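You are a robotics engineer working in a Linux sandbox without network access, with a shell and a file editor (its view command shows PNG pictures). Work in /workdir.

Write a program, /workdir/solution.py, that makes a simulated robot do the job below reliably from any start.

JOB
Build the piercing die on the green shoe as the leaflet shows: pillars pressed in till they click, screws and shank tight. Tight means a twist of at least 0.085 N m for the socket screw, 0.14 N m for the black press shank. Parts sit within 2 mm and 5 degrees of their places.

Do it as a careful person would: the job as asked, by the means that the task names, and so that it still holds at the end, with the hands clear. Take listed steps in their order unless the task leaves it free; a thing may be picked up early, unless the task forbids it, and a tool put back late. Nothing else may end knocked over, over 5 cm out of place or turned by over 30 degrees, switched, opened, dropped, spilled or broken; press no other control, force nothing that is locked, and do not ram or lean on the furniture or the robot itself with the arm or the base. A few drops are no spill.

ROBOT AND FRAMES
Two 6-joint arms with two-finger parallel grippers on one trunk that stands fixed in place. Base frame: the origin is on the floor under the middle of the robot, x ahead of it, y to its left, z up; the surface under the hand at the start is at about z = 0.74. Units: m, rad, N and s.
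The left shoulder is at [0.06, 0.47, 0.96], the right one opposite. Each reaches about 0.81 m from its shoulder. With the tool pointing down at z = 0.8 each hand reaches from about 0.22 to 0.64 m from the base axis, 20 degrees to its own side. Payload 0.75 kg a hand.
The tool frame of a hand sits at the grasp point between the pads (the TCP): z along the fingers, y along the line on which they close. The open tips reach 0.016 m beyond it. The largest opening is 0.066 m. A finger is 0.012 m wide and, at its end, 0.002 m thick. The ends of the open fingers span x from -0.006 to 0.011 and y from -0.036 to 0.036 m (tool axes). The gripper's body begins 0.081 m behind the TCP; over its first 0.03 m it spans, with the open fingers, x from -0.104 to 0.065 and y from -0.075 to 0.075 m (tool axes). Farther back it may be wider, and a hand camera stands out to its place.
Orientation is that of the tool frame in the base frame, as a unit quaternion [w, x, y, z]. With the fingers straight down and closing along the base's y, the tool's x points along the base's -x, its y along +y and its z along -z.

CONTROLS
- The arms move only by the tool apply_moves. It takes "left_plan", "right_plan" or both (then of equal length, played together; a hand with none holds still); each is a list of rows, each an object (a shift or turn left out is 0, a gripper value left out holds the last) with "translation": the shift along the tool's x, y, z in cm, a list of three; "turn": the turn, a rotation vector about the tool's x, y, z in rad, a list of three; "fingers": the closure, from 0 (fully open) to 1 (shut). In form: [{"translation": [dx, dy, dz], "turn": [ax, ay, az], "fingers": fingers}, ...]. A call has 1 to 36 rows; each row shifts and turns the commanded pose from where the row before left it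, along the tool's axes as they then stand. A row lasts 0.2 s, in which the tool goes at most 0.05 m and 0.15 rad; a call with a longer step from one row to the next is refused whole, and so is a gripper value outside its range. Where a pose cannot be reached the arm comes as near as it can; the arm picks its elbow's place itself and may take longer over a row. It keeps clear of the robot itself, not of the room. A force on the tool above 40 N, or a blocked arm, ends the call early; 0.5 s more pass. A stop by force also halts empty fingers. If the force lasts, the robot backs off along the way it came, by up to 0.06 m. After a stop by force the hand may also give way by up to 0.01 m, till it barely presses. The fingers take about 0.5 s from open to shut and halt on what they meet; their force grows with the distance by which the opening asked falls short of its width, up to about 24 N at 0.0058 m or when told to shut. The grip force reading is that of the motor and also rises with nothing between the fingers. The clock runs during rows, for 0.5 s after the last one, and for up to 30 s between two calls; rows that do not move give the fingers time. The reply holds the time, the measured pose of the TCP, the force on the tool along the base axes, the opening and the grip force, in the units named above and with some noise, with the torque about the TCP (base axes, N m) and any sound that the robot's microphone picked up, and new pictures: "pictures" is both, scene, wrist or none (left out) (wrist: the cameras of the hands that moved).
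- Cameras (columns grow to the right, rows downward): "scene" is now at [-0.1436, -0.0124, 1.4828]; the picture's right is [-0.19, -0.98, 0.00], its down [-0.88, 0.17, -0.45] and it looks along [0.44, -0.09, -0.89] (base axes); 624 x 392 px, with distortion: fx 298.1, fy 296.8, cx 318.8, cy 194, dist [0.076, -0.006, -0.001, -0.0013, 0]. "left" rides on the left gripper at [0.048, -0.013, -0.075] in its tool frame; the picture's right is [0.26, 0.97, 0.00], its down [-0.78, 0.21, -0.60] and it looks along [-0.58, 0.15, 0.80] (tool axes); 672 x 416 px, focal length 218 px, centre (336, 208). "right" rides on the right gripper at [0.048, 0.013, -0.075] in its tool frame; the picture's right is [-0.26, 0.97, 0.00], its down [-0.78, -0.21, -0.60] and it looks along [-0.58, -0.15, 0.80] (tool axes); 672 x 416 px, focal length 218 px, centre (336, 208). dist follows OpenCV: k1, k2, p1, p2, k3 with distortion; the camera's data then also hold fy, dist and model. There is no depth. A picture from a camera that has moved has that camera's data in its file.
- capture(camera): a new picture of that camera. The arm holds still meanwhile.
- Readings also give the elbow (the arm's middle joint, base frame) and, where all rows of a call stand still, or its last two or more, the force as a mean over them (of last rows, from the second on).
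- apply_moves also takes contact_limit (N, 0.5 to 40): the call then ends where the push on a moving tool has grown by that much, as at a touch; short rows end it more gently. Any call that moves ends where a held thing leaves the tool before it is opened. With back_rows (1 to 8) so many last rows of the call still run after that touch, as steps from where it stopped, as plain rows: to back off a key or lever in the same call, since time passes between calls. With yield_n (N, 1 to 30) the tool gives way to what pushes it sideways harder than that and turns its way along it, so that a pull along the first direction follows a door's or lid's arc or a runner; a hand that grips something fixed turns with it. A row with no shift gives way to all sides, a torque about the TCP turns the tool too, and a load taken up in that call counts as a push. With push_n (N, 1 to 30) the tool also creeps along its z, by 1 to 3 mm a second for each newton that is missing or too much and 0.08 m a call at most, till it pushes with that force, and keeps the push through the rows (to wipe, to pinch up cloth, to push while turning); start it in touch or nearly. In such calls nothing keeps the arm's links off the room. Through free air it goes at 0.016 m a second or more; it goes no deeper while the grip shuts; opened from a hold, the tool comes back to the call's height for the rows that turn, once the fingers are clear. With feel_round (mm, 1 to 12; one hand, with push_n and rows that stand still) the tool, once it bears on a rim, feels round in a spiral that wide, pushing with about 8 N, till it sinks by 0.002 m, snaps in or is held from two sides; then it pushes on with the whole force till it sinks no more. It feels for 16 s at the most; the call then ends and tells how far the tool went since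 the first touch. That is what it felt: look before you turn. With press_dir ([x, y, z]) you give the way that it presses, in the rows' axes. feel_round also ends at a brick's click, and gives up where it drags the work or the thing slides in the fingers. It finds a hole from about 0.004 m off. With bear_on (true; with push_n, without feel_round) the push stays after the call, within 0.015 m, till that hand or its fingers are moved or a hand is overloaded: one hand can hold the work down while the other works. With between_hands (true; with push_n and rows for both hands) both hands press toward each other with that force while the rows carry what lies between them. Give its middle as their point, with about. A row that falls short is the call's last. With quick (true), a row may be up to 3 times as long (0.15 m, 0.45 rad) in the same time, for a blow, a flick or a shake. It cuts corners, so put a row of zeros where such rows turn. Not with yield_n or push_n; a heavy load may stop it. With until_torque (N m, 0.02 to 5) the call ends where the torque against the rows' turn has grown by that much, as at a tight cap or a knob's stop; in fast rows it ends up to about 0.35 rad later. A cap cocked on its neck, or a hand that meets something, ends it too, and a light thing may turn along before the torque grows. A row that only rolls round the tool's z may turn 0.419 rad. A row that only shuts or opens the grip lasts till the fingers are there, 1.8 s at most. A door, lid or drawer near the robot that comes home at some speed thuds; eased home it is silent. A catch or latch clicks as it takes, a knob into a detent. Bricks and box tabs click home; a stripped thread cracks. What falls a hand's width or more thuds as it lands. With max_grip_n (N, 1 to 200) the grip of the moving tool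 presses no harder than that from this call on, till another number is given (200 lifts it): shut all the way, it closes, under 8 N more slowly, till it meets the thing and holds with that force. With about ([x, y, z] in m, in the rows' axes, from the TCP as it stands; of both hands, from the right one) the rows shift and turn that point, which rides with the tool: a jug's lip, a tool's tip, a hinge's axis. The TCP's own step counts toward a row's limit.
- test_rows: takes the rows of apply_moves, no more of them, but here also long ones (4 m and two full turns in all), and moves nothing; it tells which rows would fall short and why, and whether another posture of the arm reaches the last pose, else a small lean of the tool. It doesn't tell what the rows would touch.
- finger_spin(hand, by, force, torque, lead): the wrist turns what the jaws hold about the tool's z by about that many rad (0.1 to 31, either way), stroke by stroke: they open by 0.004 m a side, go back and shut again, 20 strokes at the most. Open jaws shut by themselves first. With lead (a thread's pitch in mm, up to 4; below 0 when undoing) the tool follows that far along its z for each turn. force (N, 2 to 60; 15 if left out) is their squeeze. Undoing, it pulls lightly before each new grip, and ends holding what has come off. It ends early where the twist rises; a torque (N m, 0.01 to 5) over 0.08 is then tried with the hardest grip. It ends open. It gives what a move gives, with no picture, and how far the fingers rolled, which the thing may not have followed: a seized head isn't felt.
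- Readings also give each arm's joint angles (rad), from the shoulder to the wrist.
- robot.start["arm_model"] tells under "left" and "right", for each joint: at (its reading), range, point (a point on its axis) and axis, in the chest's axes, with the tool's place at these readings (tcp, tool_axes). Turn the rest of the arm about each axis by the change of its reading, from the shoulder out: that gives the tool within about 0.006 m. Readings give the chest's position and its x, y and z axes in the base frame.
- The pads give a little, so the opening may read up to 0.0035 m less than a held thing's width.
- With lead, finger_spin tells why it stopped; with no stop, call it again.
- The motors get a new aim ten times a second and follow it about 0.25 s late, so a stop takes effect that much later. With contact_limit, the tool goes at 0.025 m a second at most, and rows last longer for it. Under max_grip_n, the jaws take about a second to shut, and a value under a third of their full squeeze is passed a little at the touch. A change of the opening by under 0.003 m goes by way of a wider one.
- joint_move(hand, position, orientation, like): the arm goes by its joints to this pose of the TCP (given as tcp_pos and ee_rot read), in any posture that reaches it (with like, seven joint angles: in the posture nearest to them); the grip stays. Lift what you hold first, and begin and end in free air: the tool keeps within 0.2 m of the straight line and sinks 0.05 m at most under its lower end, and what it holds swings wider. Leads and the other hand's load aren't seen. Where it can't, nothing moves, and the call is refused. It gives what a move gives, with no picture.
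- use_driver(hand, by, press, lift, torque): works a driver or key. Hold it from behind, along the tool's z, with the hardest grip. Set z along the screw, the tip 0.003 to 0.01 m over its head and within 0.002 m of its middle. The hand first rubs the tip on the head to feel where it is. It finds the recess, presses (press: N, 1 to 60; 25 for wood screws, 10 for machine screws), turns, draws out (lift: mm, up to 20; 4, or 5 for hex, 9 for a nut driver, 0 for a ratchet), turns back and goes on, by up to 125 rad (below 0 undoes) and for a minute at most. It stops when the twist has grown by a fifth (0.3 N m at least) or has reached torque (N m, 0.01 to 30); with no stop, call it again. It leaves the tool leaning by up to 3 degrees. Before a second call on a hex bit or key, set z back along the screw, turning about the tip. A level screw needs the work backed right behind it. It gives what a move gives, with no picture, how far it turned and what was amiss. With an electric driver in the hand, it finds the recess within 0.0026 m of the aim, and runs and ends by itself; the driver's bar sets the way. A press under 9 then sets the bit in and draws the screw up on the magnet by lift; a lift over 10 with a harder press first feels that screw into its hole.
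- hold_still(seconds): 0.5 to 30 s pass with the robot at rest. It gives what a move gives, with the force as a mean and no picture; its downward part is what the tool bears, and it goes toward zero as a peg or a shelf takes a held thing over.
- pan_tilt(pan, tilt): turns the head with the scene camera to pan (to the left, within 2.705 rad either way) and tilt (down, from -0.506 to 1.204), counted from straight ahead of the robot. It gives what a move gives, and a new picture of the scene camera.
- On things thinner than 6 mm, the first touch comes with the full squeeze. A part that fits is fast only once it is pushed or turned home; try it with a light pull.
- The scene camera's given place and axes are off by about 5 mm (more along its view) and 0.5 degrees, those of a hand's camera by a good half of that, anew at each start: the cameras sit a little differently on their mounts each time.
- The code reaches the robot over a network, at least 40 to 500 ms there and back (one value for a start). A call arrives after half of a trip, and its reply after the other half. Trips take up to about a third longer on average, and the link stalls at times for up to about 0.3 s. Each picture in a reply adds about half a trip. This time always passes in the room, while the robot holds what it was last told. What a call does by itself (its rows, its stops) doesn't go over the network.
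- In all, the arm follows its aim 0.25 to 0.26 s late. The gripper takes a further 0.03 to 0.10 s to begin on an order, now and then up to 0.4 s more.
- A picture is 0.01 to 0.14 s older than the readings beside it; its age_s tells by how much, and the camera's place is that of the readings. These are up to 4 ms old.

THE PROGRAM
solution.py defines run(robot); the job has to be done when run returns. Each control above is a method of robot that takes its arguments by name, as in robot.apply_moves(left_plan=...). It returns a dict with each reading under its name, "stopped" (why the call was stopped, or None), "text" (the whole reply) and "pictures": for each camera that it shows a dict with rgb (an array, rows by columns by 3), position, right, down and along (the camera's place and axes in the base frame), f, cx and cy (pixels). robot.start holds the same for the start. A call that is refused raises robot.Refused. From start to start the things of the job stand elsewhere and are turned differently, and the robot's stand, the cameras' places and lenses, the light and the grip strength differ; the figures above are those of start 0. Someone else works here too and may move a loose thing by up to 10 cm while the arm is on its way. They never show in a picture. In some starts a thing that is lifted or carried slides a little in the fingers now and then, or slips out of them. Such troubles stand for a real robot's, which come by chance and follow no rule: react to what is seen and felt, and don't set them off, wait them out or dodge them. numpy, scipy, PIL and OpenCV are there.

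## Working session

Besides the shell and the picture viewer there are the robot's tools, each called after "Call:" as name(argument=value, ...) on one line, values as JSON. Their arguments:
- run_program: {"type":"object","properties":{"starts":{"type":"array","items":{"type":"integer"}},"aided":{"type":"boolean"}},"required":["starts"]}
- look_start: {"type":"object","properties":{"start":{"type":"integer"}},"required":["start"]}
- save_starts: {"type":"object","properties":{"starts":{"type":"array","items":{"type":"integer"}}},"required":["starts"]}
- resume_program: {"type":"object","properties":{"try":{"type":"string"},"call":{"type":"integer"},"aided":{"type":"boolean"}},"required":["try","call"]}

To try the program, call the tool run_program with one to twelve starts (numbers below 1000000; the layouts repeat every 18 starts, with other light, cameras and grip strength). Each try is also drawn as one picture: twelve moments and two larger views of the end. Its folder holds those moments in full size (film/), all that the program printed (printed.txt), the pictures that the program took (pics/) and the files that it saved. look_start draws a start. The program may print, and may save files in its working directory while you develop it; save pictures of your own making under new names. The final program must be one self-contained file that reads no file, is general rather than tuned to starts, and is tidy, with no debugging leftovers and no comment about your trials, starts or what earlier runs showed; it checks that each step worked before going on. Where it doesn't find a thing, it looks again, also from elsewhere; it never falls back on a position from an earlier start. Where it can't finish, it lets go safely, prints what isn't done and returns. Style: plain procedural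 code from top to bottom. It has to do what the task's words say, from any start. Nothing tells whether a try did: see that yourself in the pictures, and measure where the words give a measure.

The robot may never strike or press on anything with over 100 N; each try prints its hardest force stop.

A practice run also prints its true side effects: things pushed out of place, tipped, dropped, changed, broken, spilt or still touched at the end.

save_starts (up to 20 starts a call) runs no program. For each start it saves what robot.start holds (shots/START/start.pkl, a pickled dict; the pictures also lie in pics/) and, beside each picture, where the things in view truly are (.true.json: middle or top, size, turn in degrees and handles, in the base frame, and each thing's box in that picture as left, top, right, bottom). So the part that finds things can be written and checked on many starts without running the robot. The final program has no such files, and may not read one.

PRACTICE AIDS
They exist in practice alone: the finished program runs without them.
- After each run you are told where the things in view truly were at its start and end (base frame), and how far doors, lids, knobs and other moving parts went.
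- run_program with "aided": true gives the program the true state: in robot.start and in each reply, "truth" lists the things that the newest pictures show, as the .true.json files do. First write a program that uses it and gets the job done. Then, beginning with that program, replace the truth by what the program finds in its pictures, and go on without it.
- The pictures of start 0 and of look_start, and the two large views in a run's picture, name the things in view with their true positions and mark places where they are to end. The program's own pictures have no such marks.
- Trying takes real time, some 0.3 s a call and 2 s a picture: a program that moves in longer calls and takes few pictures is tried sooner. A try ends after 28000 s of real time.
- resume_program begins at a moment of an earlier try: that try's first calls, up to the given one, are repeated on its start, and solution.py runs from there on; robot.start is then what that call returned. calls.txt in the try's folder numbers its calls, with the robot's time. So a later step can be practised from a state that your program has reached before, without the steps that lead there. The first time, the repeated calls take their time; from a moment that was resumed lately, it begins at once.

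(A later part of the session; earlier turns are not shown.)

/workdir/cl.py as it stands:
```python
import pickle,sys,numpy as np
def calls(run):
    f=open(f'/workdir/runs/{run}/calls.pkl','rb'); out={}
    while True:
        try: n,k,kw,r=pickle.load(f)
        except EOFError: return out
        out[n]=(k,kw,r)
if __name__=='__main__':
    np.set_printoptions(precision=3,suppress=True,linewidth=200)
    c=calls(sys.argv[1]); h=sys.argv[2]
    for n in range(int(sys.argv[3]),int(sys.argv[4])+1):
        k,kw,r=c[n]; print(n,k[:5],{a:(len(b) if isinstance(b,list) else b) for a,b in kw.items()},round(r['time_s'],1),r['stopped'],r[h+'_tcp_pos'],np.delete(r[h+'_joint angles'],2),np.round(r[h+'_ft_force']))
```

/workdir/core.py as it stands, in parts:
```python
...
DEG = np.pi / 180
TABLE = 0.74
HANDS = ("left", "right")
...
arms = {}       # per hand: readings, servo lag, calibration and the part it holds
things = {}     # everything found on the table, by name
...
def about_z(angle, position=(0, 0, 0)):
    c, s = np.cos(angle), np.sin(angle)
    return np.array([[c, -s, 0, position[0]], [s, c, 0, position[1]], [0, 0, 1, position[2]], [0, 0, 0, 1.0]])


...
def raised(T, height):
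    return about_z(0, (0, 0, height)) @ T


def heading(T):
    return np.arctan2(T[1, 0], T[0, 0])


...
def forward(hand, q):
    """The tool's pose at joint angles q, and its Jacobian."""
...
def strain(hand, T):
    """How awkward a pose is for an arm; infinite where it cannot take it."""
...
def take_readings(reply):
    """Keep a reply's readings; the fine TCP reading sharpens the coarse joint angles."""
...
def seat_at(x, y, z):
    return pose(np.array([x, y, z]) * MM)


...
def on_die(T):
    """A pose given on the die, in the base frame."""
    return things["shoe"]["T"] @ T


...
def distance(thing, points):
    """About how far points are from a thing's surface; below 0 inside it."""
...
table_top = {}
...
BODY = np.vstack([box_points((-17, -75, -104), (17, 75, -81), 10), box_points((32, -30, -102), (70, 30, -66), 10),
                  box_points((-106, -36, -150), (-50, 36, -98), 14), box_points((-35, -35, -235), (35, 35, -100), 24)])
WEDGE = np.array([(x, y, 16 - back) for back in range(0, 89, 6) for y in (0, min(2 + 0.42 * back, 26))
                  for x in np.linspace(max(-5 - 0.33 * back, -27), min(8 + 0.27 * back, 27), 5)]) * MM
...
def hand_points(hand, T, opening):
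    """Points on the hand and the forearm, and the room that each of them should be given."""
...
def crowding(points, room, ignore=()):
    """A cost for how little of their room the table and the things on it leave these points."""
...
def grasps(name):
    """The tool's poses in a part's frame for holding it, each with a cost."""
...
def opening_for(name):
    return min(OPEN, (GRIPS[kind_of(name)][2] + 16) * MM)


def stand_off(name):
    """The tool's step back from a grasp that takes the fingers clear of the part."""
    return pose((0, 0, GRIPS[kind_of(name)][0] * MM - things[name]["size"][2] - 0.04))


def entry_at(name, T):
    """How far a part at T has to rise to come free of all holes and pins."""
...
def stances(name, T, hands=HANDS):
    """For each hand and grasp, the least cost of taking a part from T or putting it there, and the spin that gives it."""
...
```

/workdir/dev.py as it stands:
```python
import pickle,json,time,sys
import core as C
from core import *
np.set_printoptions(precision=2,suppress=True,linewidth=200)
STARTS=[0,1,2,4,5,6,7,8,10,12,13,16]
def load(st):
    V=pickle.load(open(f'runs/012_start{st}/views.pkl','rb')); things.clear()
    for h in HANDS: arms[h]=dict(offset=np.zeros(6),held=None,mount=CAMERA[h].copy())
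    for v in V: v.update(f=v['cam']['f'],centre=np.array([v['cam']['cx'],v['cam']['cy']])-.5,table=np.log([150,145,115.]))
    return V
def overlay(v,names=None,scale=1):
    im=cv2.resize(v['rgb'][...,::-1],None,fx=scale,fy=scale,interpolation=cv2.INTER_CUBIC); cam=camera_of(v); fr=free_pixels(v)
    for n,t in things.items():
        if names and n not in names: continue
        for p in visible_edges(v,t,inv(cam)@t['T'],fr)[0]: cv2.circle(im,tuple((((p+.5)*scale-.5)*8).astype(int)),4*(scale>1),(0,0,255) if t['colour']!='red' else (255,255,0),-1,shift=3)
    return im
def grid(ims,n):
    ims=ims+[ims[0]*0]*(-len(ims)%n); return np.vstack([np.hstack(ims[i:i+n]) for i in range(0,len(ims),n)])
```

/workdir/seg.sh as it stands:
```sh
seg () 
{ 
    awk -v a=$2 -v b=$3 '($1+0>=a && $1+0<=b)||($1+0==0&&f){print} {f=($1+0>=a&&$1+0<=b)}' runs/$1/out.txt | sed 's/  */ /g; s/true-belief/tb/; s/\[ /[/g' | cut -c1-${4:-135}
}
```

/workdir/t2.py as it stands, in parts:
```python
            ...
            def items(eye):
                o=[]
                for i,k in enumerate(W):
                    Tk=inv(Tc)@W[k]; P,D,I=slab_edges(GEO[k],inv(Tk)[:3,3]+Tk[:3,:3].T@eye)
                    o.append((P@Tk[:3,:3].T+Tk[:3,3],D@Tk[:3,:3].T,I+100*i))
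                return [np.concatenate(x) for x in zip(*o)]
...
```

```bash
cd /workdir; . seg.sh; s=$(grep "STATE step 4" runs/033_start66/out.txt | awk '{print $1}'); seg 033_start66 $s $((s+48)) 130 | cut -d' ' -f2,4-; echo ...; tail -22 runs/033_start66/out.txt | sed 's/  */ /g' | cut -c1-140
```

```text
314 = screw_down True
314 == STATE step 4 pillar
314 bring pillar 1 [83. 0. 5.5] 0.0
314 pick_up pillar 1 left c0.4 lean 20
319 fit pillar 1 s0.74 n136 [0.9 -0.7 -0. 0. -0. 0. ] tb [-1.5 -1.1 0.5] z[0.763, 0.874] tilt 0 yaw -99.0
319 = settle 2.9
323 draw_out left [558.5 364.2 763.5]
324 = move [-369. 198.9 47.9] tilt 0.2 F[-3. -0. -10.] tz0.10 o15.4
325 = move [-368.8 199.5 57.4] tilt 0.2 F[-3. 0. -11.] tz0.10 o15.4
326 held pillar 1 0.75 0.75 0.75 [0.1 0.1 -0.1 0. 0.1 0. ] tb [-1. -1.4 -0. ] z[0.798, 0.909] tilt 0 yaw -99.0
326 set_down left [83. 0. 5.5] True
329 held pillar 1 0.81 [0. -0. -0.1 -0.1 0.1 0. ] tb [-2.4 -0.1 -1.5] z[0.78, 0.891] tilt 0 yaw -120.0
329 fit die s0.85 n278 [0.7 -2.4 0.2 0.1 0. 0.1] tb [-1. -1.7 11. ] z[0.74, 0.784] tilt 0 yaw -92.0
329 feed left [347.5 -83.8 745.5] 16.5
330 = trim [84.9 1.5 29.5] tilt 0.5 F[3. -5. 4.] tz0.00 o15.4
331 = dip 10.5 [84.3 1.3 23.2] tilt 0.2 F[-1. -1. 6.] tz-0.05 o15.4
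332 = stir 2.0 2.5 [81.5 4.2 23.1] tilt 0.4 F[-7. 13. 2.] tz-0.01 o15.4
333 = dip 4.0 [81.6 4.2 23. ] tilt 0.4 F[-8. 14. 3.] tz0.01 o15.4
334 = stir 3.0 2.5 [84.7 1. 22.4] tilt 0.5 F[-3. 4. 3.] tz-0.03 o15.4
335 = dip 4.0 [84.6 0.9 22.4] tilt 0.5 F[-8. 12. 3.] tz0.02 o15.4
336 = stir 4.0 2.5 [83.1 -0.2 20.6] tilt 0.6 F[-6. 13. 3.] tz0.03 o15.4
337 = dip 4.0 [84.3 0.3 20.5] tilt 0.4 F[-11. 19. 2.] tz0.06 o15.4
339 = stir 5.0 2.5 [82.1 0.3 14.9] tilt 1.1 F[-1. -0. 2.] tz0.02 o15.4
340 = move [85.1 2.1 7.6] tilt 0.4 F[0. 1. 4.] tz-0.03 o15.4
341 = move [84.8 1.5 6.8] tilt 0.5 F[5. -10. 4.] tz-0.08 o15.4
342 = stir 2.0 4.0 [83.2 2.5 1.3] tilt 0.8 F[1. -2. 2.] tz-0.01 o15.4
343 = move [83. 1. 4.5] tilt 0.8 F[12. -22. -7.] tz-0.05 o15.4
343 = feed -1.0
343 press_home left
344 = dip 8.0 [81.7 -1. 1.9] tilt 1.4 F[-4. 7. 6.] tz-0.05 o15.4
345 = dip 12.0 [82.1 -1.5 1.1] tilt 1.5 F[-11. 23. 7.] tz0.01 o15.4
346 = dip 16.0 [83.5 -0.7 1.2] tilt 1.4 F[-0. 0. 12.] tz-0.03 o15.4
347 = stir 2.0 12.0 [84.7 -3.1 -5.3] tilt 1.8 F[-7. 12. 5.] tz0.02 o15.4
348 = dip 20.0 [85.7 -4. -12.7] tilt 2.1 F[-7. 12. 9.] tz-0.04 o15.2
349 = stir 2.0 12.0 [89.4 -2.5 -14.5] tilt 1.8 F[6. -12. 7.] tz0.03 o15.1
350 = dip 20.0 [91.8 -1.2 -15.6] tilt 1.4 F[-2. 6. 13.] tz-0.04 o15.1
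351 = stir 2.0 12.0 [94.8 -0.3 -17.4] tilt 1.2 F[-3. 4. 7.] tz-0.10 o15.1
351 = press_home False
351 draw_out left [347.5 -83.8 745.5]
352 = move [96.2 0.4 8.4] tilt 1.2 F[0. -0. -9.] tz0.03 o15.1
353 = move [96.8 1.2 35. ] tilt 1.0 F[4. -7. -8.] tz0.03 o15.1
356 held pillar 1 0.29 0.38 0.38 [0. 0. 0. 0. 0. 0.] tb [-2.8 1.7 -0.3] z[0.796, 0.876] tilt 63 yaw -135.0
356 fit die s0.68 n264 [-0.6 0.8 -0. 0. 0.1 0. ] tb [-1.7 0.8 11. ] z[0.74, 0.784] tilt 0 yaw -92.0
356 feed left [347. -82.9 745.5] 16.5
358 = trim [84.2 1.2 26.3] tilt 0.5 F[4. -7. 3.] tz0.01 o15.1
359 = dip 7.3 [80.6 -1.1 17.3] tilt 0.4 F[-5. 8. 0.] tz-0.02 o15.1
360 = dip 4.0 [79.6 -1.7 12.7] tilt 0.9 F[-9. 19. -0.] tz0.06 o15.1
361 = move [80. -1. 5.] tilt 0.8 F[3. -4. 4.] tz0.01 o15.1
361 = feed -0.5
361 press_home left
362 = dip 8.0 [77.8 -2.4 -1.5] tilt 1.3 F[3. -6. 3.] tz-0.02 o15.1
...
 File "/workdir/core.py", line 1408, in look_for
 views, thing = survey(again), things.pop(name)
 ~~~~~~^^^^^^^
 File "/workdir/harness.py", line 45, in g
 try: r=f(*a,**k)
 ~^^^^^^^^
 File "/workdir/core.py", line 1168, in survey
 park()
 ~~~~^^
 File "/workdir/core.py", line 1155, in park
 travel(hand, PARK[hand])
 ~~~~~~^^^^^^^^^^^^^^^^^^
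 File "/workdir/core.py", line 1146, in travel
 if not follow({hand: path})["cut"] and not follow({hand: straight(hand, above, T)}, True, fingers=fingers)["cut"]:
 ~~~~~~^^^^^^^^^^^^^^
 File "/workdir/core.py", line 213, in follow
 reply = link["robot"].apply_moves(**rows, **options)
 File "/workdir/harness.py", line 21, in g
 if r['time_s']-S.get('t_step',r['time_s'])>S.get('cap',420): raise SystemExit('step too long')
 ^^^^^^^^^^^^^^^^^^^^^^^^^^^^^^^^^
SystemExit: step too long
 490 1145 END cpu 111
```

```bash
cd /workdir; cat > fd.py <<'E'
"""fd.py runs kind: compact feed sequences"""
import sys,glob,re
for d in sorted(sum([glob.glob(f'runs/{r}_start*') for r in sys.argv[1].split(',')],[])):
    name=None; on=False
    try: L=open(d+'/out.txt').read().split('\n')
    except: continue
    for l in L:
        m=re.search(r'pick_up (\w+(?: plate)?)(?: \d)? (\w+) c(\S+) lean (\S+)',l)
        if m: name=m.group(1); info='%s c%s l%s'%(m.group(2)[0],m.group(3),m.group(4))
        m=re.search(r'set_down \w+ \[(.*?)\] (\w+)',l)
        if m: seated=m.group(2)=='True'; tgt=[float(x) for x in m.group(1).split()]
        if re.search(r'\d +feed',l) and name==sys.argv[2] and seated: on=True; out=[d[5:].replace('_start',':'),l.split()[0],info]
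        m=re.search(r'= (trim|dip|stir|move).*?\[(.*?)\]',l)
        if on and m:
            p=[float(x) for x in m.group(2).split()]; out.append(m.group(1)[0]+('(%.0f,%.0f)'%(p[0]-tgt[0],p[1]-tgt[1]) if m.group(1) in('trim','stir') else '')+'%.0f'%(p[2]-tgt[2]))
        if on and '= feed' in l: on=False; print(' '.join(out))
E
python fd.py 030,031,032,033 pillar | cut -c1-170; python fd.py 033 punch | cut -c1-150
```

```text
031:39 332 l c0.3 l15 t(1,0)18 d16 s(-0,0)12 d6 m1
031:39 355 l c0.0 l0 t(0,0)19 d14 d10 m1 m0
031:45 343 l c0.4 l20 t(2,-0)20 d20 s(-2,-1)12 d9 m2 m2 s(-1,0)2 m2 s(-0,0)1 m1 s(0,1)0 m0
031:45 373 l c0.1 l5 t(-0,-0)18 d17 s(-3,-2)11 m2 m1 s(-0,0)0 m0
031:46 338 l c0.5 l20 t(-0,-0)15 d12 d10 m1
031:46 362 l c0.1 l10 t(1,1)19 d13 d11 m1
031:49 287 l c0.7 l20 t(0,0)20 d16 s(-0,-0)12 d8 m1
031:49 311 l c0.0 l0 t(1,-0)18 d12 d9 m1
033:55 306 l c0.5 l20 t(0,-0)18 d14 s(-1,-2)10 m2 m2 s(1,1)1 m0
033:55 331 l c0.0 l0 t(1,0)18 d17 s(1,1)13 d11 m1
033:59 351 l c1.2 l30 t(1,1)21 d16 s(-1,-0)11 m1 m0
033:59 372 l c0.0 l0 t(-0,0)17 d16 s(-3,-2)10 m1
033:62 329 l c0.2 l15 t(1,1)18 d14 d14 s(-0,1)10 m-1
033:62 353 l c0.5 l15 t(1,2)20 d14 d11 m-0
033:66 329 l c0.4 l20 t(2,2)24 d18 s(-2,4)18 d18 s(2,1)17 d17 s(0,-0)15 d15 s(-1,0)9 m2 m1 s(0,2)-4 m-1
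033:66 356 l c0.4 l20 t(1,1)21 d12 d7 m-0
033:66 374 l c0.4 l20 t(1,1)19 d12 d5 m-2
033:66 393 l c0.4 l20 t(0,1)18 d12 d5 m-3
033:66 413 l c0.4 l20 t(0,-0)18 d15 s(0,-1)11 m-1
033:66 433 l c0.4 l20 t(0,0)18 d12 d9 m-1
033:59 480 l c0.7 l25 t(-0,0)41 d39 d39 s(-2,1)36 m28 m20 m12 m5 m0
033:59 509 l c0.3 l20 t(1,0)48 d37 m27 m21 m15 m8 m3 m0
033:59 536 l c0.8 l25 t(1,0)49 d38 d37 s(-1,-0)34 m27 m20 m14 m9 m4 m4 s(2,2)4 m4 s(2,2)4 m4
033:59 555 l c0.8 l25 t(1,2)46 d37 m26 m16 m7 m-0
033:59 579 l c3.6 l30 t(1,0)48 d39 d34 m26 m18 m11 m4 m-1
033:62 468 l c0.1 l10 t(-0,1)45 d38 d35 m27 m20 m13 m6 m-0
033:62 494 l c0.1 l10 t(1,1)48 d39 d36 m30 m22 m17 m11 m5 m0
033:62 518 l c0.1 l10 t(-1,0)43 d40 d40 s(-0,0)37 m29 m22 m16 m10 m2 m-0
033:62 548 l c0.2 l10 t(1,0)46 d39 d34 m28 m20 m14 m6 m-1
```

```bash
cd /workdir; . seg.sh; seg 033_start70 144 260 170 | cut -d' ' -f2,4- | grep -v "= move\|= stir\|= dip" | head -50; grep -h "left the tool" runs/0[2-3]*/out.txt | wc -l;  grep -H "slipped\|no longer" runs/0[2-3]*/out.txt | cut -c6-90
```

```text
144 = feed 1.2
148 fit die s0.89 n238 [0.5 1.3 0.9 -0. -0.2 -0.3] tb [2.5 3.1 11. ] z[0.74, 0.784] tilt 0 yaw -90.0
148 fit die plate s0.97 n247 [0.1 0.8 1.6 -0.2 -0.3 -0.1] tb [1.9 1. -2.1] z[0.762, 0.773] tilt 0 yaw -90.0
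148 = off_seat 1.6
148 == STATE step 1 stripper
148 bring stripper [0. 0. 33.] 0.0
148 pick_up stripper left c0.6 lean 0
151 fit stripper s0.90 n265 [0.5 0.5 -0.1 -0. -0.1 -0.3] tb [0.4 0.7 0.1] z[0.76, 0.77] tilt 0 yaw -112.0
151 = settle 2.0
153 draw_out left [475.6 212.3 759.9]
155 held stripper 0.87 [-0.3 -0.5 0. -0.2 -0.2 -0. ] tb [0.4 1.4 0. ] z[0.78, 0.79] tilt 0 yaw -112.0
155 set_down left [0. 0. 33.] True
156 # apply_moves stopped in row 15 (left hand): the held thing left the tool; the commanded pose is now the measured one []
slipped of the fingers
156 look_for stripper 0
156 survey 0
187 pick_up stripper right c0.1 lean 0
190 fit stripper s0.94 n232 [0.2 0.8 -0.7 0. -0. 0. ] tb [89.7 84.9 -23.2] z[0.74, 0.75] tilt 0 yaw -98.0
195 draw_out right [351.3 -3.9 763.2]
198 # apply_moves stopped in row 6 (right hand): the force on the tool passed its limit at 40 N (the readings are from after the []
202 # apply_moves stopped in row 6 (right hand): the force on the tool passed its limit at 40 N (the readings are from after the []
does come free
212 set_down right [351.3 -3.9 763.2] False
215 held stripper 0.89 [0. 0.1 -0. 0.1 -0.1 0.1] tb [90.1 84.9 -57.8] z[0.74, 0.75] tilt 0 yaw -98.0
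215 feed right [351.3 -3.9 763.2] 20.5
218 = trim [2.1 0.9 45.2] tilt 0.5 F[-8. -13. 3.] tz-0.01 o55.8
228 = feed 20.1
228 draw_out right [351.3 -3.9 763.2]
234 held stripper 0.92 [0.1 0.2 1.9 -0.8 -2. 0. ] tb [92. 91.4 -44.7] z[0.74, 0.75] tilt 0 yaw -98.0
234 feed right [351.3 -3.9 763.2] 20.5
237 = trim [4.6 -1.8 23.5] tilt 1.6 F[-12. -19. 21.] tz-0.10 o55.8
238 # apply_moves stopped in row 3 (right hand): the force on the tool passed its limit at 40 N (the readings are from after the []
238 = feed 0.4
242 fit stripper s0.91 n290 [-2.1 -4. 0.1 0.1 0. 0. ] tb [91.8 88.9 -23.3] z[0.74, 0.75] tilt 0 yaw -98.0
242 pick_up stripper right c0.2 lean 0
245 fit stripper s0.91 n252 [0. 0.2 -0.1 0. -0. -0.1] tb [91.8 88.7 -23.3] z[0.74, 0.75] tilt 0 yaw -98.0
248 draw_out right [349.3 -7.7 763.3]
252 held stripper 0.91 [-0.3 -0.4 -0.3 0.2 0.1 0. ] tb [91.5 87.2 -47.3] z[0.74, 0.75] tilt 0 yaw -98.0
252 set_down right [0. 0. 33.] True
255 held stripper 0.87 [0.1 0. -0. -0.2 -0.1 -0. ] tb [89.4 83.3 -66.7] z[0.74, 0.75] tilt 0 yaw -98.0
255 fit die s0.82 n37 [-4. 0. 0.1 0. 0. 0.2] tb [-1.3 -3.1 11. ] z[0.74, 0.784] tilt 0 yaw -90.0
255 feed right [347.4 -2.9 773. ] 10.5
258 = trim [-1. 1.5 48.4] tilt 0.8 F[0. -0. -2.] tz-0.01 o56.0
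19
031_start44/out.txt:screw 2 slipped out of the fingers
031_start44/out.txt:screw 2 slipped out of the fingers
031_start50/out.txt:die plate slipped out of the fingers
033_start70/out.txt:stripper slipped out of the fingers
```

View /workdir/runs/033_start70/film.png

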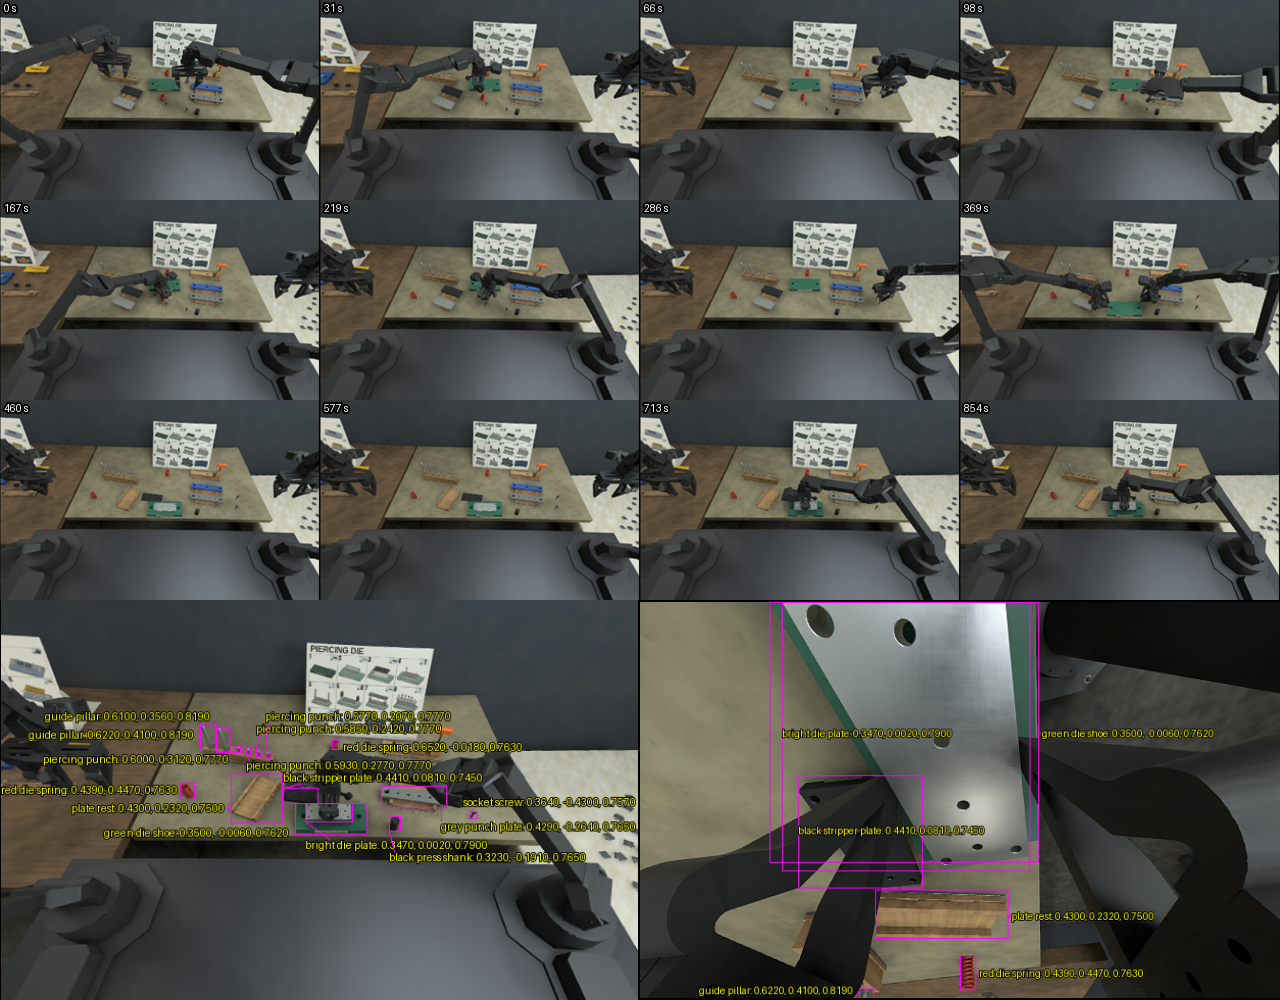

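```bash
cd /workdir; cat t24.py; cat > t31.py <<'E'
import sys,glob,pickle
from dev import *
def state(run,n=None,step=None):
    for f in sorted(glob.glob(f'runs/{run}/state_*.pkl'),key=lambda f:int(f.split('_')[-1][:-4])):
        a,t,tt,k,more=pickle.load(open(f,'rb'))
        if k==n or (n is None and more['step']==step): arms.update(a); things.clear(); things.update(t); table_top.update(tt); return k
def why(name,T=None,top=4):
    T=things[name]['T'] if T is None else T; back,rise,op=stand_off(name),entry_at(name,T)+.02,opening_for(name); out=[]
    for hand in HANDS:
        spins=np.arange(48)*np.pi/24 if 'sections' in things[name] and abs(T[2,2])>.9 else [0,np.pi]
        for g,c in grasps(name):
            for s in spins:
                G=T@about_z(s)@g
                if G[2,2]>-.1: continue
                st=[strain(hand,P) for P in (G,G@back,raised(G,rise))]
                if max(st)<40:
                    cr=[crowding(*hand_points(hand,P,op),[name]) for P in (G,G@back,raised(G,rise))]
                    out.append((max(st)+max(cr),hand,round(np.arccos(-G[2,2])/DEG),round(np.arctan2(G[1,2],G[0,2])/DEG),np.array(st),np.array(cr),G))
    out.sort(key=lambda x:x[0])
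    for o in out[:top]:
        print(*o[:6]); 
        for P in (o[6],o[6]@back):
            p,room=hand_points(o[1],P,op); print('    ',[(n,np.argmin(distance(t,p)/room),round((distance(t,p)).min()*1e3)) for n,t in things.items() if n!=name and (distance(t,p)/room).min()<.8],'table %.0f'%((p[:,2].min()-TABLE)*1e3))
if __name__=='__main__':
    print(state('033_start55',step=7)); print(things['spring 2']['T'][:3,3],things['leaflet']['T'][:3,3],len(BODY),len(WEDGE)); why('spring 2')
    print(state('033_start62',step=0)); print(things['die plate']['T'][:3,3],heading(things['die plate']['T'])/DEG); why('die plate')
E
python t31.py
```

```text
"""dry run of the planner on the found maps"""
from dev import *
def desc(w):
    if w['cost']==np.inf: return 'NONE'
    lean=np.arctan2(w['grasp'][0,2],-w['grasp'][2,2])/DEG; T=things[w['name']]['T']@about_z(w['spins'][0])@w['grasp']
    return '%s %s c%.1f lean %.0f'%(w['name'],w['hand'][0],w['cost'],lean)+('' if w.get('seated') else ' -> %s%s'%(np.round(w['target'][:2,3],2),'' if w['target'][2,2]>.9 else ' lying'))
for st in [int(a) for a in sys.argv[1:]]:
    a,t,tt=pickle.load(open(f'v/found{st}.pkl','rb')); arms.update(a); things.clear(); things.update(t); table_top.update(tt); t0=time.process_time()
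    things['base']['T']=pose((-.006,0,TABLE))
    for n in things: things[n].update({k:v for k,v in KINDS[kind_of(n)].items()})
    home=things['shoe']['T']; shift=work_shift(); H=dowel_holds(shift); out=[]
    print('==',st,home[:2,3],'shift',shift[:2],[round(np.arccos(-T[2,2])/DEG) for T in H.values()],in_the_way(shift))
    try:
        for k in range(6):
            b=in_the_way(shift)
            if not b: break
            w=best_way(b[0],None); out.append(desc(w)); things[b[0]]['T']=w['target']
        move_die(pose(shift)@home)
        for kind,seat,early in STEPS:
            seat=seat_at(*seat); tg=raised(seat,early*MM); names=[n for n,t in things.items() if kind_of(n)==kind and 'seat' not in t]
            if len(names)>1:
                goal=stances(names[0],things['shoe']['T']@tg); names.sort(key=lambda n:transfer(n,stances(n,things[n]['T']),goal)['cost'])
            for k in range(3):
                w=best_way(names[0],tg); out.append(desc(w))
                if w['seated']: break
                things[names[0]]['T']=w['target']
            join_die(names[0],seat)
        sh=(home-things['shoe']['T'])[:3,3]; out.append('push %s'%[round(np.arccos(-handhold(h,(-80*SIDE[h],-62,12),0,0,sh*[1,0,0],range(15,61,5))[2,2])/DEG) for h in HANDS])
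    except Trouble as e: out.append('TROUBLE %s'%e)
    print(' | '.join(out),'%.0fs'%(time.process_time()-t0))
371
[0.61 0.04 0.79] [0.69 0.07 0.74] 638 150
112.81727010944691 left 50 -8 [2.67 1.44 1.64] [110.15   0.     0.  ]
     [] table -0
     [] table 32
113.34717935610186 left 45 -15 [2.01 1.86 1.44] [111.34   0.     0.  ]
     [] table -0
     [] table 35
113.45249002031818 left 40 -23 [1.63 1.33 1.15] [111.82   0.     0.  ]
     [] table -0
     [] table 38
113.61628671406866 left 50 -15 [2.98 3.51 2.48] [110.11   0.     0.  ]
     [] table -0
     [] table 32
72
[0.43 0.35 0.76] -88.34083393161603
0.30692162430763964 left 15 92 [0.11 0.11 0.11] [0.19 0.   0.  ]
     [] table 22
     [] table 64
0.3264793194232246 left 0 -88 [0.15 0.15 0.15] [0.18 0.   0.  ]
     [] table 22
     [] table 66
0.3650052054378597 left 10 92 [0.12 0.11 0.12] [0.25 0.   0.  ]
     [] table 22
     [] table 65
0.3668007789310397 left 5 92 [0.13 0.12 0.13] [0.24 0.   0.  ]
     [] table 22
     [] table 66
```

```bash
cd /workdir; . seg.sh; seg 033_start59 678 735 200 | cut -d' ' -f2,4- | head -30; python cl.py 033_start59 right 687 690 | cut -c1-260; python - <<'E'
from cl import calls
c=calls('033_start59'); print(c[689][2]['stopped'])
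E
```

```text
678 = screw_down True
678 == STATE end
678 let_go
678 push_back [551.3 -56.5 740. ]
684 = settle 1.9
688 slide_die [0.2 0. 0. ] 10.0
689 # apply_moves stopped in row 8 (right hand): the force on the tool passed its limit at 40 N (the readings are from after the []
697 fit die s0.76 n798 [3.6 1.7 0.6 -0.1 -0.1 1.3] tb [0.3 5.3 11. ] z[0.74, 0.784] tilt 0 yaw -93.0
697 fit die s0.75 n959 [0.1 -0.3 0.8 -0.1 0. -0.4] tb [-3.3 3.6 11. ] z[0.74, 0.784] tilt 0 yaw -93.0
710 slide_die [0.2 0. 0. ] 10.0
711 # apply_moves stopped in row 7 (right hand): the force on the tool passed its limit at 40 N (the readings are from after the []
719 fit die s0.77 n845 [3.9 2. 0.7 -0.1 -0. 1.5] tb [1.6 5.9 11. ] z[0.74, 0.784] tilt 0 yaw -91.0
719 fit die s0.76 n953 [0.2 -0.4 0.8 -0.1 0. -0.1] tb [-2.3 3.8 11. ] z[0.74, 0.784] tilt 0 yaw -91.0
728 = settle 1.9
733 slide_die [0.2 0. 0. ] 10.0
687 apply {'right_plan': 10} 1655.7 None [0.2914, -0.1228, 0.7668] [ 0.763  0.501  2.229  1.81   0.487 -2.527] [-1.  0. -1.]
688 apply {'right_plan': 3} 1657.1 None [0.29, -0.125, 0.7651] [ 0.761  0.503  2.236  1.82   0.492 -2.531] [ 1.  2. -3.]
689 apply {'left_plan': 14, 'right_plan': 14} 1659.4 stopped in row 8 (right hand): the force on the tool passed its limit at 40 N (the readings are from after the stop); the commanded pose is now the measured one [0.2926, -0.1211, 0.7673] [ 0.744  0.513  2.20
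690 apply {'left_plan': 3} 1660.8 None [0.2925, -0.1213, 0.7672] [ 0.744  0.513  2.204  1.721  0.525 -2.464] [ 1.  2. -1.]
stopped in row 8 (right hand): the force on the tool passed its limit at 40 N (the readings are from after the stop); the commanded pose is now the measured one
```

```bash
cd /workdir; python - <<'E'
from cl import calls
import numpy as np
np.set_printoptions(precision=3,suppress=True,linewidth=200)
c=calls('033_start59')
for n in [688,689,710,711,733,734,735,736,737,738]:
    r=c[n][2]; print(n,*[ (r[h+'_tcp_pos'],[round(x,2) for x in np.delete(r[h+'_joint angles'],2)[3:5].tolist()],np.round(r[h+'_ft_force']).tolist()) for h in ('left','right')])
from t31 import *
state('033_start62',step=0); print(things['shoe']['T'][:3,3],heading(things['shoe']['T'])/DEG)
tg=seat_at(0,0,22); print({k:round(v[0],1) for k,v in stances('die plate',on_die(tg)).items()}); print({k:round(v[0],1) for k,v in stances('die plate',things['die plate']['T']).items()})
why('die plate',on_die(tg),2)
E
. seg.sh; seg 033_start62 60 73 | tail -12
```

```text
688 ([0.3027, 0.0573, 0.7659], [-0.39, 0.56], [0.0, -2.0, -2.0]) ([0.29, -0.125, 0.7651], [1.82, 0.49], [1.0, 2.0, -3.0])
689 ([0.3125, 0.0558, 0.7657], [-0.34, 0.58], [-2.0, 3.0, -0.0]) ([0.2926, -0.1211, 0.7673], [1.72, 0.53], [3.0, 2.0, 1.0])
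710 ([0.3054, 0.0565, 0.7666], [-0.39, 0.57], [0.0, -1.0, -1.0]) ([0.2947, -0.126, 0.7649], [1.8, 0.5], [-1.0, -0.0, -2.0])
711 ([0.3147, 0.0567, 0.7648], [-0.36, 0.58], [1.0, -2.0, 1.0]) ([0.297, -0.1249, 0.7659], [1.69, 0.52], [3.0, 2.0, -1.0])
733 ([0.3091, 0.0596, 0.7648], [-0.6, 0.48], [0.0, -1.0, -0.0]) ([0.2998, -0.1238, 0.7654], [1.76, 0.5], [2.0, 1.0, -4.0])
734 ([0.3334, 0.0576, 0.7635], [-0.5, 0.49], [-19.0, 17.0, 12.0]) ([0.3287, -0.1191, 0.768], [1.56, 0.55], [-22.0, -11.0, 17.0])
735 ([0.3724, 0.058, 0.7632], [-0.43, 0.51], [-19.0, 15.0, 9.0]) ([0.3698, -0.1168, 0.7701], [1.4, 0.58], [-20.0, -8.0, 15.0])
736 ([0.4079, 0.0571, 0.7628], [-0.34, 0.55], [-22.0, 16.0, 10.0]) ([0.4063, -0.1158, 0.7722], [1.24, 0.64], [-23.0, -10.0, 17.0])
737 ([0.4467, 0.0571, 0.763], [-0.24, 0.6], [-24.0, 17.0, 11.0]) ([0.4462, -0.1142, 0.773], [1.13, 0.7], [-25.0, -10.0, 18.0])
738 ([0.4823, 0.0541, 0.7622], [-0.19, 0.66], [-27.0, 16.0, 11.0]) ([0.4841, -0.1144, 0.7748], [1.03, 0.77], [-25.0, -11.0, 17.0])
[0.35 0.07 0.74] -90.49926100780249
{('left', 0): np.float64(0.5), ('left', 1): np.float64(0.4), ('left', 2): np.float64(0.3), ('left', 3): np.float64(0.2), ('left', 4): np.float64(0.3), ('left', 5): np.float64(0.4), ('left', 6): np.float64(0.6), ('left', 7): np.float64(1.0), ('left', 8): np.float64(1.7), ('left', 9): np.float64(2.8), ('right', 0): np.float64(1.5), ('right', 1): np.float64(2.3), ('right', 5): np.float64(1.9), ('right', 6): np.float64(1.0), ('right', 7): np.float64(0.7), ('right', 8): np.float64(0.9), ('right', 9): np.float64(1.5)}
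{('left', 0): np.float64(0.6), ('left', 1): np.float64(0.5), ('left', 2): np.float64(0.4), ('left', 3): np.float64(0.3), ('left', 4): np.float64(0.5), ('left', 5): np.float64(0.7), ('left', 6): np.float64(0.9), ('left', 7): np.float64(1.1), ('left', 8): np.float64(1.4), ('left', 9): np.float64(1.8)}
0.12617589011881533 right 25 90 [0.11 0.11 0.09] [0.01 0.   0.  ]
     [] table 24
     [] table 64
0.1889645852728257 right 20 90 [0.08 0.07 0.09] [0.1 0.  0. ]
     [] table 24
     [] table 65
 72 242 fit die s0.91 n349 [0.6 -0.6 -1.1 0. 0.1 0.2] tb [-0.3 -0.2 11. ] z[0.74, 0.784] tilt 0 yaw -90.0
 72 242 fit die s0.89 n420 [-0.1 -0.1 -1.1 0.1 -0.2 -0.1] tb [-0.9 0.4 11. ] z[0.74, 0.784] tilt 0 yaw -90.0
 72 242 == STATE step 0 die plate
 72 242 bring die plate [0. 0. 22.] 0.0
 72 242 pick_up die plate left c0.5 lean 0
```

```bash
cd /workdir; . seg.sh; seg 033_start62 73 135 150 | cut -d' ' -f2,4- | head -32; cat > t32.py <<'E'
from t31 import *
from cl import calls
c=calls('033_start59'); state('033_start59',n=678)
for h in HANDS:
    for n in (734,735,736,737,738):
        take_readings(c[n][2]); r=c[n][2]; T,J=forward(h,arms[h]['q']); tau=-J.T@np.r_[r[h+'_ft_force'],r[h+'_wrist_torque']]
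        print(h,n,arms[h]['q'],tau,'lean',round(np.arccos(-T[2,2])/DEG),'yaw',round(np.arctan2(T[1,2],T[0,2])/DEG))
E
python t32.py
```

```text
77 fit die plate s0.94 n268 [-0.3 0.1 0.3 0.1 0. 0. ] tb [-2.5 1.3 -0.8] z[0.76, 0.771] tilt 0 yaw -88.0
77 = settle 2.0
81 draw_out left [429.5 347.7 760.3]
82 = move [-276.4 77.5 39.3] tilt 0.3 F[-1. -0. -15.] tz-0.02 o55.6
83 held die plate 0.90 [0.9 -0.1 -0. 0.3 -0.1 -0. ] tb [-2.1 1.8 -0.5] z[0.779, 0.791] tilt 0 yaw -88.0
83 set_down left [0. 0. 22.] True
86 held die plate 0.91 [0. 0. -0.2 0.1 -0.2 -0. ] tb [-1.1 0.8 1.3] z[0.806, 0.817] tilt 0 yaw -90.0
86 fit die s0.89 n44 [-0.5 0. 0.2 0. 0. 0.1] tb [-0.8 0.5 11. ] z[0.74, 0.784] tilt 0 yaw -90.0
86 feed left [350.3 71.5 762. ] 21.5
89 = trim [0.5 0.4 45.2] tilt 0.4 F[-4. 4. -2.] tz0.03 o55.6
90 = dip 4.7 [-0.4 0. 39.2] tilt 0.4 F[-3. 5. -2.] tz0.10 o55.6
91 = dip 4.0 [-0.4 -0.1 37.4] tilt 0.4 F[-4. 6. 0.] tz-0.07 o55.6
92 = move [-0.7 0.6 25.2] tilt 0.4 F[2. -2. -1.] tz0.02 o55.6
93 = move [-0.5 0.3 20.9] tilt 0.6 F[-5. 6. 0.] tz0.15 o55.6
93 = feed -1.1
97 fit die s0.89 n234 [0. 1.6 -0.2 0. 0.1 -0. ] tb [-0.3 0.5 11. ] z[0.74, 0.784] tilt 0 yaw -90.0
97 fit die plate s0.92 n252 [0.2 -2.1 -1.7 -0. 0. 0.2] tb [-1.6 0.9 1.2] z[0.762, 0.773] tilt 0 yaw -90.0
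hand get at die plate
97 look_for die plate 0
97 survey 0
128 = off_seat -0.1
128 == STATE step 1 stripper
128 bring stripper [0. 0. 33.] 0.0
128 pick_up stripper left c0.4 lean 0
131 fit stripper s0.89 n271 [-1.1 -0.2 1. 0.1 0.1 0.1] tb [-2.3 1.5 -1. ] z[0.76, 0.77] tilt 0 yaw -88.0
131 = settle 3.0
left 734 [ 1.08  0.63  1.75 -0.5   0.49  1.  ] [-3.35  1.39 -6.19 -1.04 -2.7   0.06] lean 22 yaw -25
left 735 [ 1.    0.68  1.66 -0.43  0.51  0.86] [-3.31  0.54 -6.04 -0.99 -2.8   0.06] lean 22 yaw -25
left 736 [ 0.93  0.73  1.55 -0.34  0.55  0.7 ] [-3.62  0.77 -6.29 -1.05 -3.23  0.01] lean 22 yaw -26
left 737 [ 0.87  0.8   1.41 -0.24  0.6   0.54] [-3.54  1.03 -6.57 -0.99 -3.9  -0.01] lean 21 yaw -28
left 738 [ 0.82  0.87  1.26 -0.19  0.66  0.44] [-4.39  0.89 -6.48 -1.12 -4.25  0.  ] lean 22 yaw -29
right 734 [ 0.68  0.56  2.1   1.56  0.55 -2.34] [-4.34  2.74 -6.08  1.14 -3.18 -0.22] lean 41 yaw 92
right 735 [ 0.62  0.61  1.96  1.4   0.58 -2.21] [-4.19  2.99 -4.9   0.78 -3.31 -0.19] lean 41 yaw 91
right 736 [ 0.57  0.66  1.82  1.24  0.64 -2.07] [-4.43  3.45 -5.46  0.77 -4.23 -0.17] lean 41 yaw 92
right 737 [ 0.52  0.73  1.66  1.13  0.7  -1.98] [-4.61  3.92 -5.32  0.6  -4.62 -0.22] lean 42 yaw 91
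right 738 [ 0.48  0.81  1.49  1.03  0.77 -1.87] [-4.    4.02 -4.73  0.46 -4.61 -0.17] lean 42 yaw 91
```

```bash
cd /workdir; ls runs/033_start59 | grep -v state_ | tr '\n' ' '; ls runs/033_start59/pics | head -5; cat > t33.py <<'E'
import glob,pickle,sys,json
from cl import calls
import numpy as np
for d in sorted(sum([glob.glob(f'runs/{r}_start*') for r in sys.argv[1].split(',')],[])):
    try: c=calls(d[5:])
    except Exception as e: continue
    seen={}; out=[]
    for n in sorted(c):
        k,kw,r=c[n]
        if not kw.get('pictures') or 'truth' not in r: continue
        for x in r['truth']:
            p=np.array(x['centre']); L=seen.setdefault(x['name'],[])
            lim={'screw':2,'spring':2,'pillar':2,'piercing':4,'rest':2}; m=next((v for a,v in lim.items() if a in x['name']),1)
            if not any(np.linalg.norm(p-q)<.008 for q in L):
                if len(L)>=m and min(r['left_opening'],r['right_opening'])>.06 and n<40: out.append((n,x['name'],p.round(2).tolist(),[q.round(2).tolist() for q in L]))
                L.append(p)
    print(d[5:],out[:2])
E
python t33.py 031,032,033 | cut -c1-200
```

```text
calls.pkl calls.txt film film.png out.txt pics printed.txt solution.py views 000_left.json
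000_left.png
000_right.json
000_right.png
000_scene.json
031_start36 [(19, 'drilled block', [0.46, -0.31, 0.77], [[0.53, 0.3, 0.76]])]
031_start37 []
031_start39 []
031_start41 []
031_start43 []
031_start44 [(12, 'drilled block', [0.63, 0.4, 0.76], [[0.66, -0.1, 0.77]])]
031_start45 [(9, 'drilled block', [0.59, -0.26, 0.77], [[0.58, 0.25, 0.76]])]
031_start46 []
031_start49 [(20, 'drilled block', [0.51, -0.26, 0.77], [[0.51, 0.28, 0.76]])]
031_start50 []
031_start52 []
031_start58 [(4, 'drilled block', [0.6, 0.17, 0.76], [[0.56, -0.36, 0.77]])]
033_start54 [(19, 'drilled block', [0.46, -0.31, 0.77], [[0.53, 0.3, 0.76]])]
033_start55 [(9, 'drilled block', [0.58, -0.24, 0.77], [[0.57, 0.27, 0.76]])]
033_start59 []
033_start62 []
033_start66 []
033_start70 []
```

```bash
cd /workdir; ls shots | tr '\n' ' '; ls shots/0 shots/0/pics; cat > t33.py <<'E'
import glob,pickle,sys,json
from cl import calls
import numpy as np
for d in sorted(sum([glob.glob(f'runs/{r}_start*') for r in sys.argv[1].split(',')],[])):
    try: c=calls(d[5:])
    except Exception as e: continue
    lay=int(d.split('start')[1])%18; T0=[]
    for f in glob.glob(f'shots/{lay}/**/*.true.json',recursive=True):
        j=json.load(open(f)); T0+=j if isinstance(j,list) else j.get('things',[])
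    out={}
    for n in sorted(c):
        k,kw,r=c[n]
        if not kw.get('pictures') or 'truth' not in r or n>28: continue
        for x in r['truth']:
            L=[np.linalg.norm(np.array(x['centre'])-y['centre']) for y in T0 if y['name']==x['name']]
            if L and min(L)>.008 and x['name'] not in out: out[x['name']]=(n,round(min(L),3))
    print(d[5:],out)
E
python t33.py 031,032,033 | cut -c1-200
```

```text
0 1 10 11 12 13 14 15 16 17 2 3 4 5 6 7 8 9 shots/0:
pics
start.pkl

shots/0/pics:
000_left.json
000_left.png
000_left.true.json
000_right.json
000_right.png
000_right.true.json
000_scene.json
000_scene.png
000_scene.true.json
031_start36 {}
031_start37 {'plate rest': (3, np.float64(0.549))}
031_start39 {}
031_start41 {'plate rest': (3, np.float64(0.481)), 'socket screw': (4, np.float64(0.268))}
031_start43 {}
031_start44 {'plate rest': (8, np.float64(0.516))}
031_start45 {'plate rest': (3, np.float64(0.498))}
031_start46 {'plate rest': (3, np.float64(0.494))}
031_start49 {}
031_start50 {}
031_start52 {'plate rest': (17, np.float64(0.505))}
031_start58 {'piercing punch': (3, np.float64(0.036))}
033_start54 {}
033_start55 {'plate rest': (3, np.float64(0.549))}
033_start59 {'plate rest': (3, np.float64(0.481)), 'socket screw': (4, np.float64(0.268))}
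033_start62 {'plate rest': (8, np.float64(0.516))}
033_start66 {}
033_start70 {'plate rest': (9, np.float64(0.505))}
```

```bash
cd /workdir; ls runs | sed 's/_start.*//' | uniq -c | tr '\n' ' '; echo; for r in 003 008 012 020; do d=$(ls -d runs/${r}_* | head -1); echo $d $(ls $d) $(ls $d/pics | wc -l) $(ls $d/pics | grep -c true); done; cat > t33.py <<'E'
import glob,pickle,sys,json
from cl import calls
import numpy as np
for d in sorted(glob.glob('runs/*_start*')):
    try: c=calls(d[5:])
    except Exception as e: continue
    last={}; out=[]; touched=[]
    for n in sorted(c):
        k,kw,r=c[n]
        for h in ('left','right'):
            if h+'_tcp_pos' in r and r[h+'_opening']<.06: touched.append(r[h+'_tcp_pos'])
        if not kw.get('pictures') or 'truth' not in r: continue
        for x in r['truth']:
            p=np.array(x['centre']); L=last.setdefault(x['name'],[])
            lim={'screw':2,'spring':2,'pillar':2,'piercing':4,'rest':2,'block':2}; m=next((v for a,v in lim.items() if a in x['name']),1)
            if not any(np.linalg.norm(p-q)<.008 for q in L):
                if len(L)>=m and (not touched or min(np.linalg.norm(np.array(touched)-p,axis=1))>.06) and 'shoe' not in x['name']: out.append((n,x['name'],p.round(2).tolist(),round(min(np.linalg.norm(p-q) for q in L),3).item()))
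                L.append(p)
    if out: print(d[5:],out[:2])
E
python t33.py | cut -c1-200
```

```text
      1 002       1 003       1 004       1 005       1 006       1 007       3 008       1 009       3 010       2 011      12 012       1 013       1 014       1 015       1 016       1 017       1 018       1 019       1 020       1 021       1 022       1 023       1 024       1 025       1 026       1 027       1 028       1 029       2 030      12 031       6 032       6 033 
runs/003_start0 calls.txt film film.png pics printed.txt solution.py 26 0
runs/008_start0 calls.txt film film.png log.pkl pics printed.txt solution.py 144 0
runs/012_start0 calls.txt film film.png out.txt pics printed.txt solution.py views.pkl 54 0
runs/020_start7 calls.txt cmd.pkl film film.png out.txt pics printed.txt solution.py state_die.pkl state_p.pkl state_pillar.pkl state_screw0.pkl state_spun0.pkl state_stripper.pkl view_101.pkl view_105.pkl view_113.pkl view_120.pkl view_124.pkl view_126.pkl view_128.pkl view_137.pkl view_143.pkl view_147.pkl view_150.pkl view_35.pkl view_39.pkl view_42.pkl view_45.pkl view_49.pkl view_51.pkl view_53.pkl view_64.pkl view_68.pkl view_72.pkl view_80.pkl view_84.pkl view_86.pkl view_88.pkl view_97.pkl 56 0
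033_start59 [(745, 'piercing punch', [0.53, -0.05, 0.8], 0.173), (745, 'blue pressure plate', [0.53, -0.03, 0.84], 0.179)]
```

```bash
cd /workdir; cat > t33.py <<'E'
import glob,pickle,sys,json
import numpy as np
def truths(o,depth=0):
    if isinstance(o,dict):
        if 'truth' in o and o['truth']: yield o['truth']
        elif depth<3:
            for v in o.values(): yield from truths(v,depth+1)
    elif isinstance(o,(list,tuple)) and depth<3:
        for v in o: yield from truths(v,depth+1)
for d in sorted(glob.glob('runs/0[01]*_start*')):
    lay=int(d.split('start')[1])%18; T0=[]
    for f in glob.glob(f'shots/{lay}/**/*.true.json',recursive=True):
        j=json.load(open(f)); T0+=j if isinstance(j,list) else j.get('things',[])
    out={}; cnt=0
    for f in glob.glob(d+'/log.pkl')+glob.glob(d+'/views.pkl'):
        try: o=pickle.load(open(f,'rb'))
        except Exception: continue
        for n,t in enumerate(truths(o)):
            cnt+=1
            for x in t:
                L=[np.linalg.norm(np.array(x['centre'])-y['centre']) for y in T0 if y['name']==x['name']]
                if L and .008<min(L)<.12 and x['name'] not in out: out[x['name']]=(n,round(float(min(L)),3))
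    if cnt: print(d[5:],cnt,out)
E
python t33.py | cut -c1-200; grep -il "moved\|someone" runs/0[01]*/printed.txt runs/0[01]*/calls.txt | head
```

```text
006_start0 26 {'red die spring': (13, 0.051)}
007_start0 14 {'green die shoe': (9, 0.009)}
008_start0 135 {}
008_start12 135 {'red die spring': (119, 0.064)}
008_start13 135 {}
009_start0 55 {}
```

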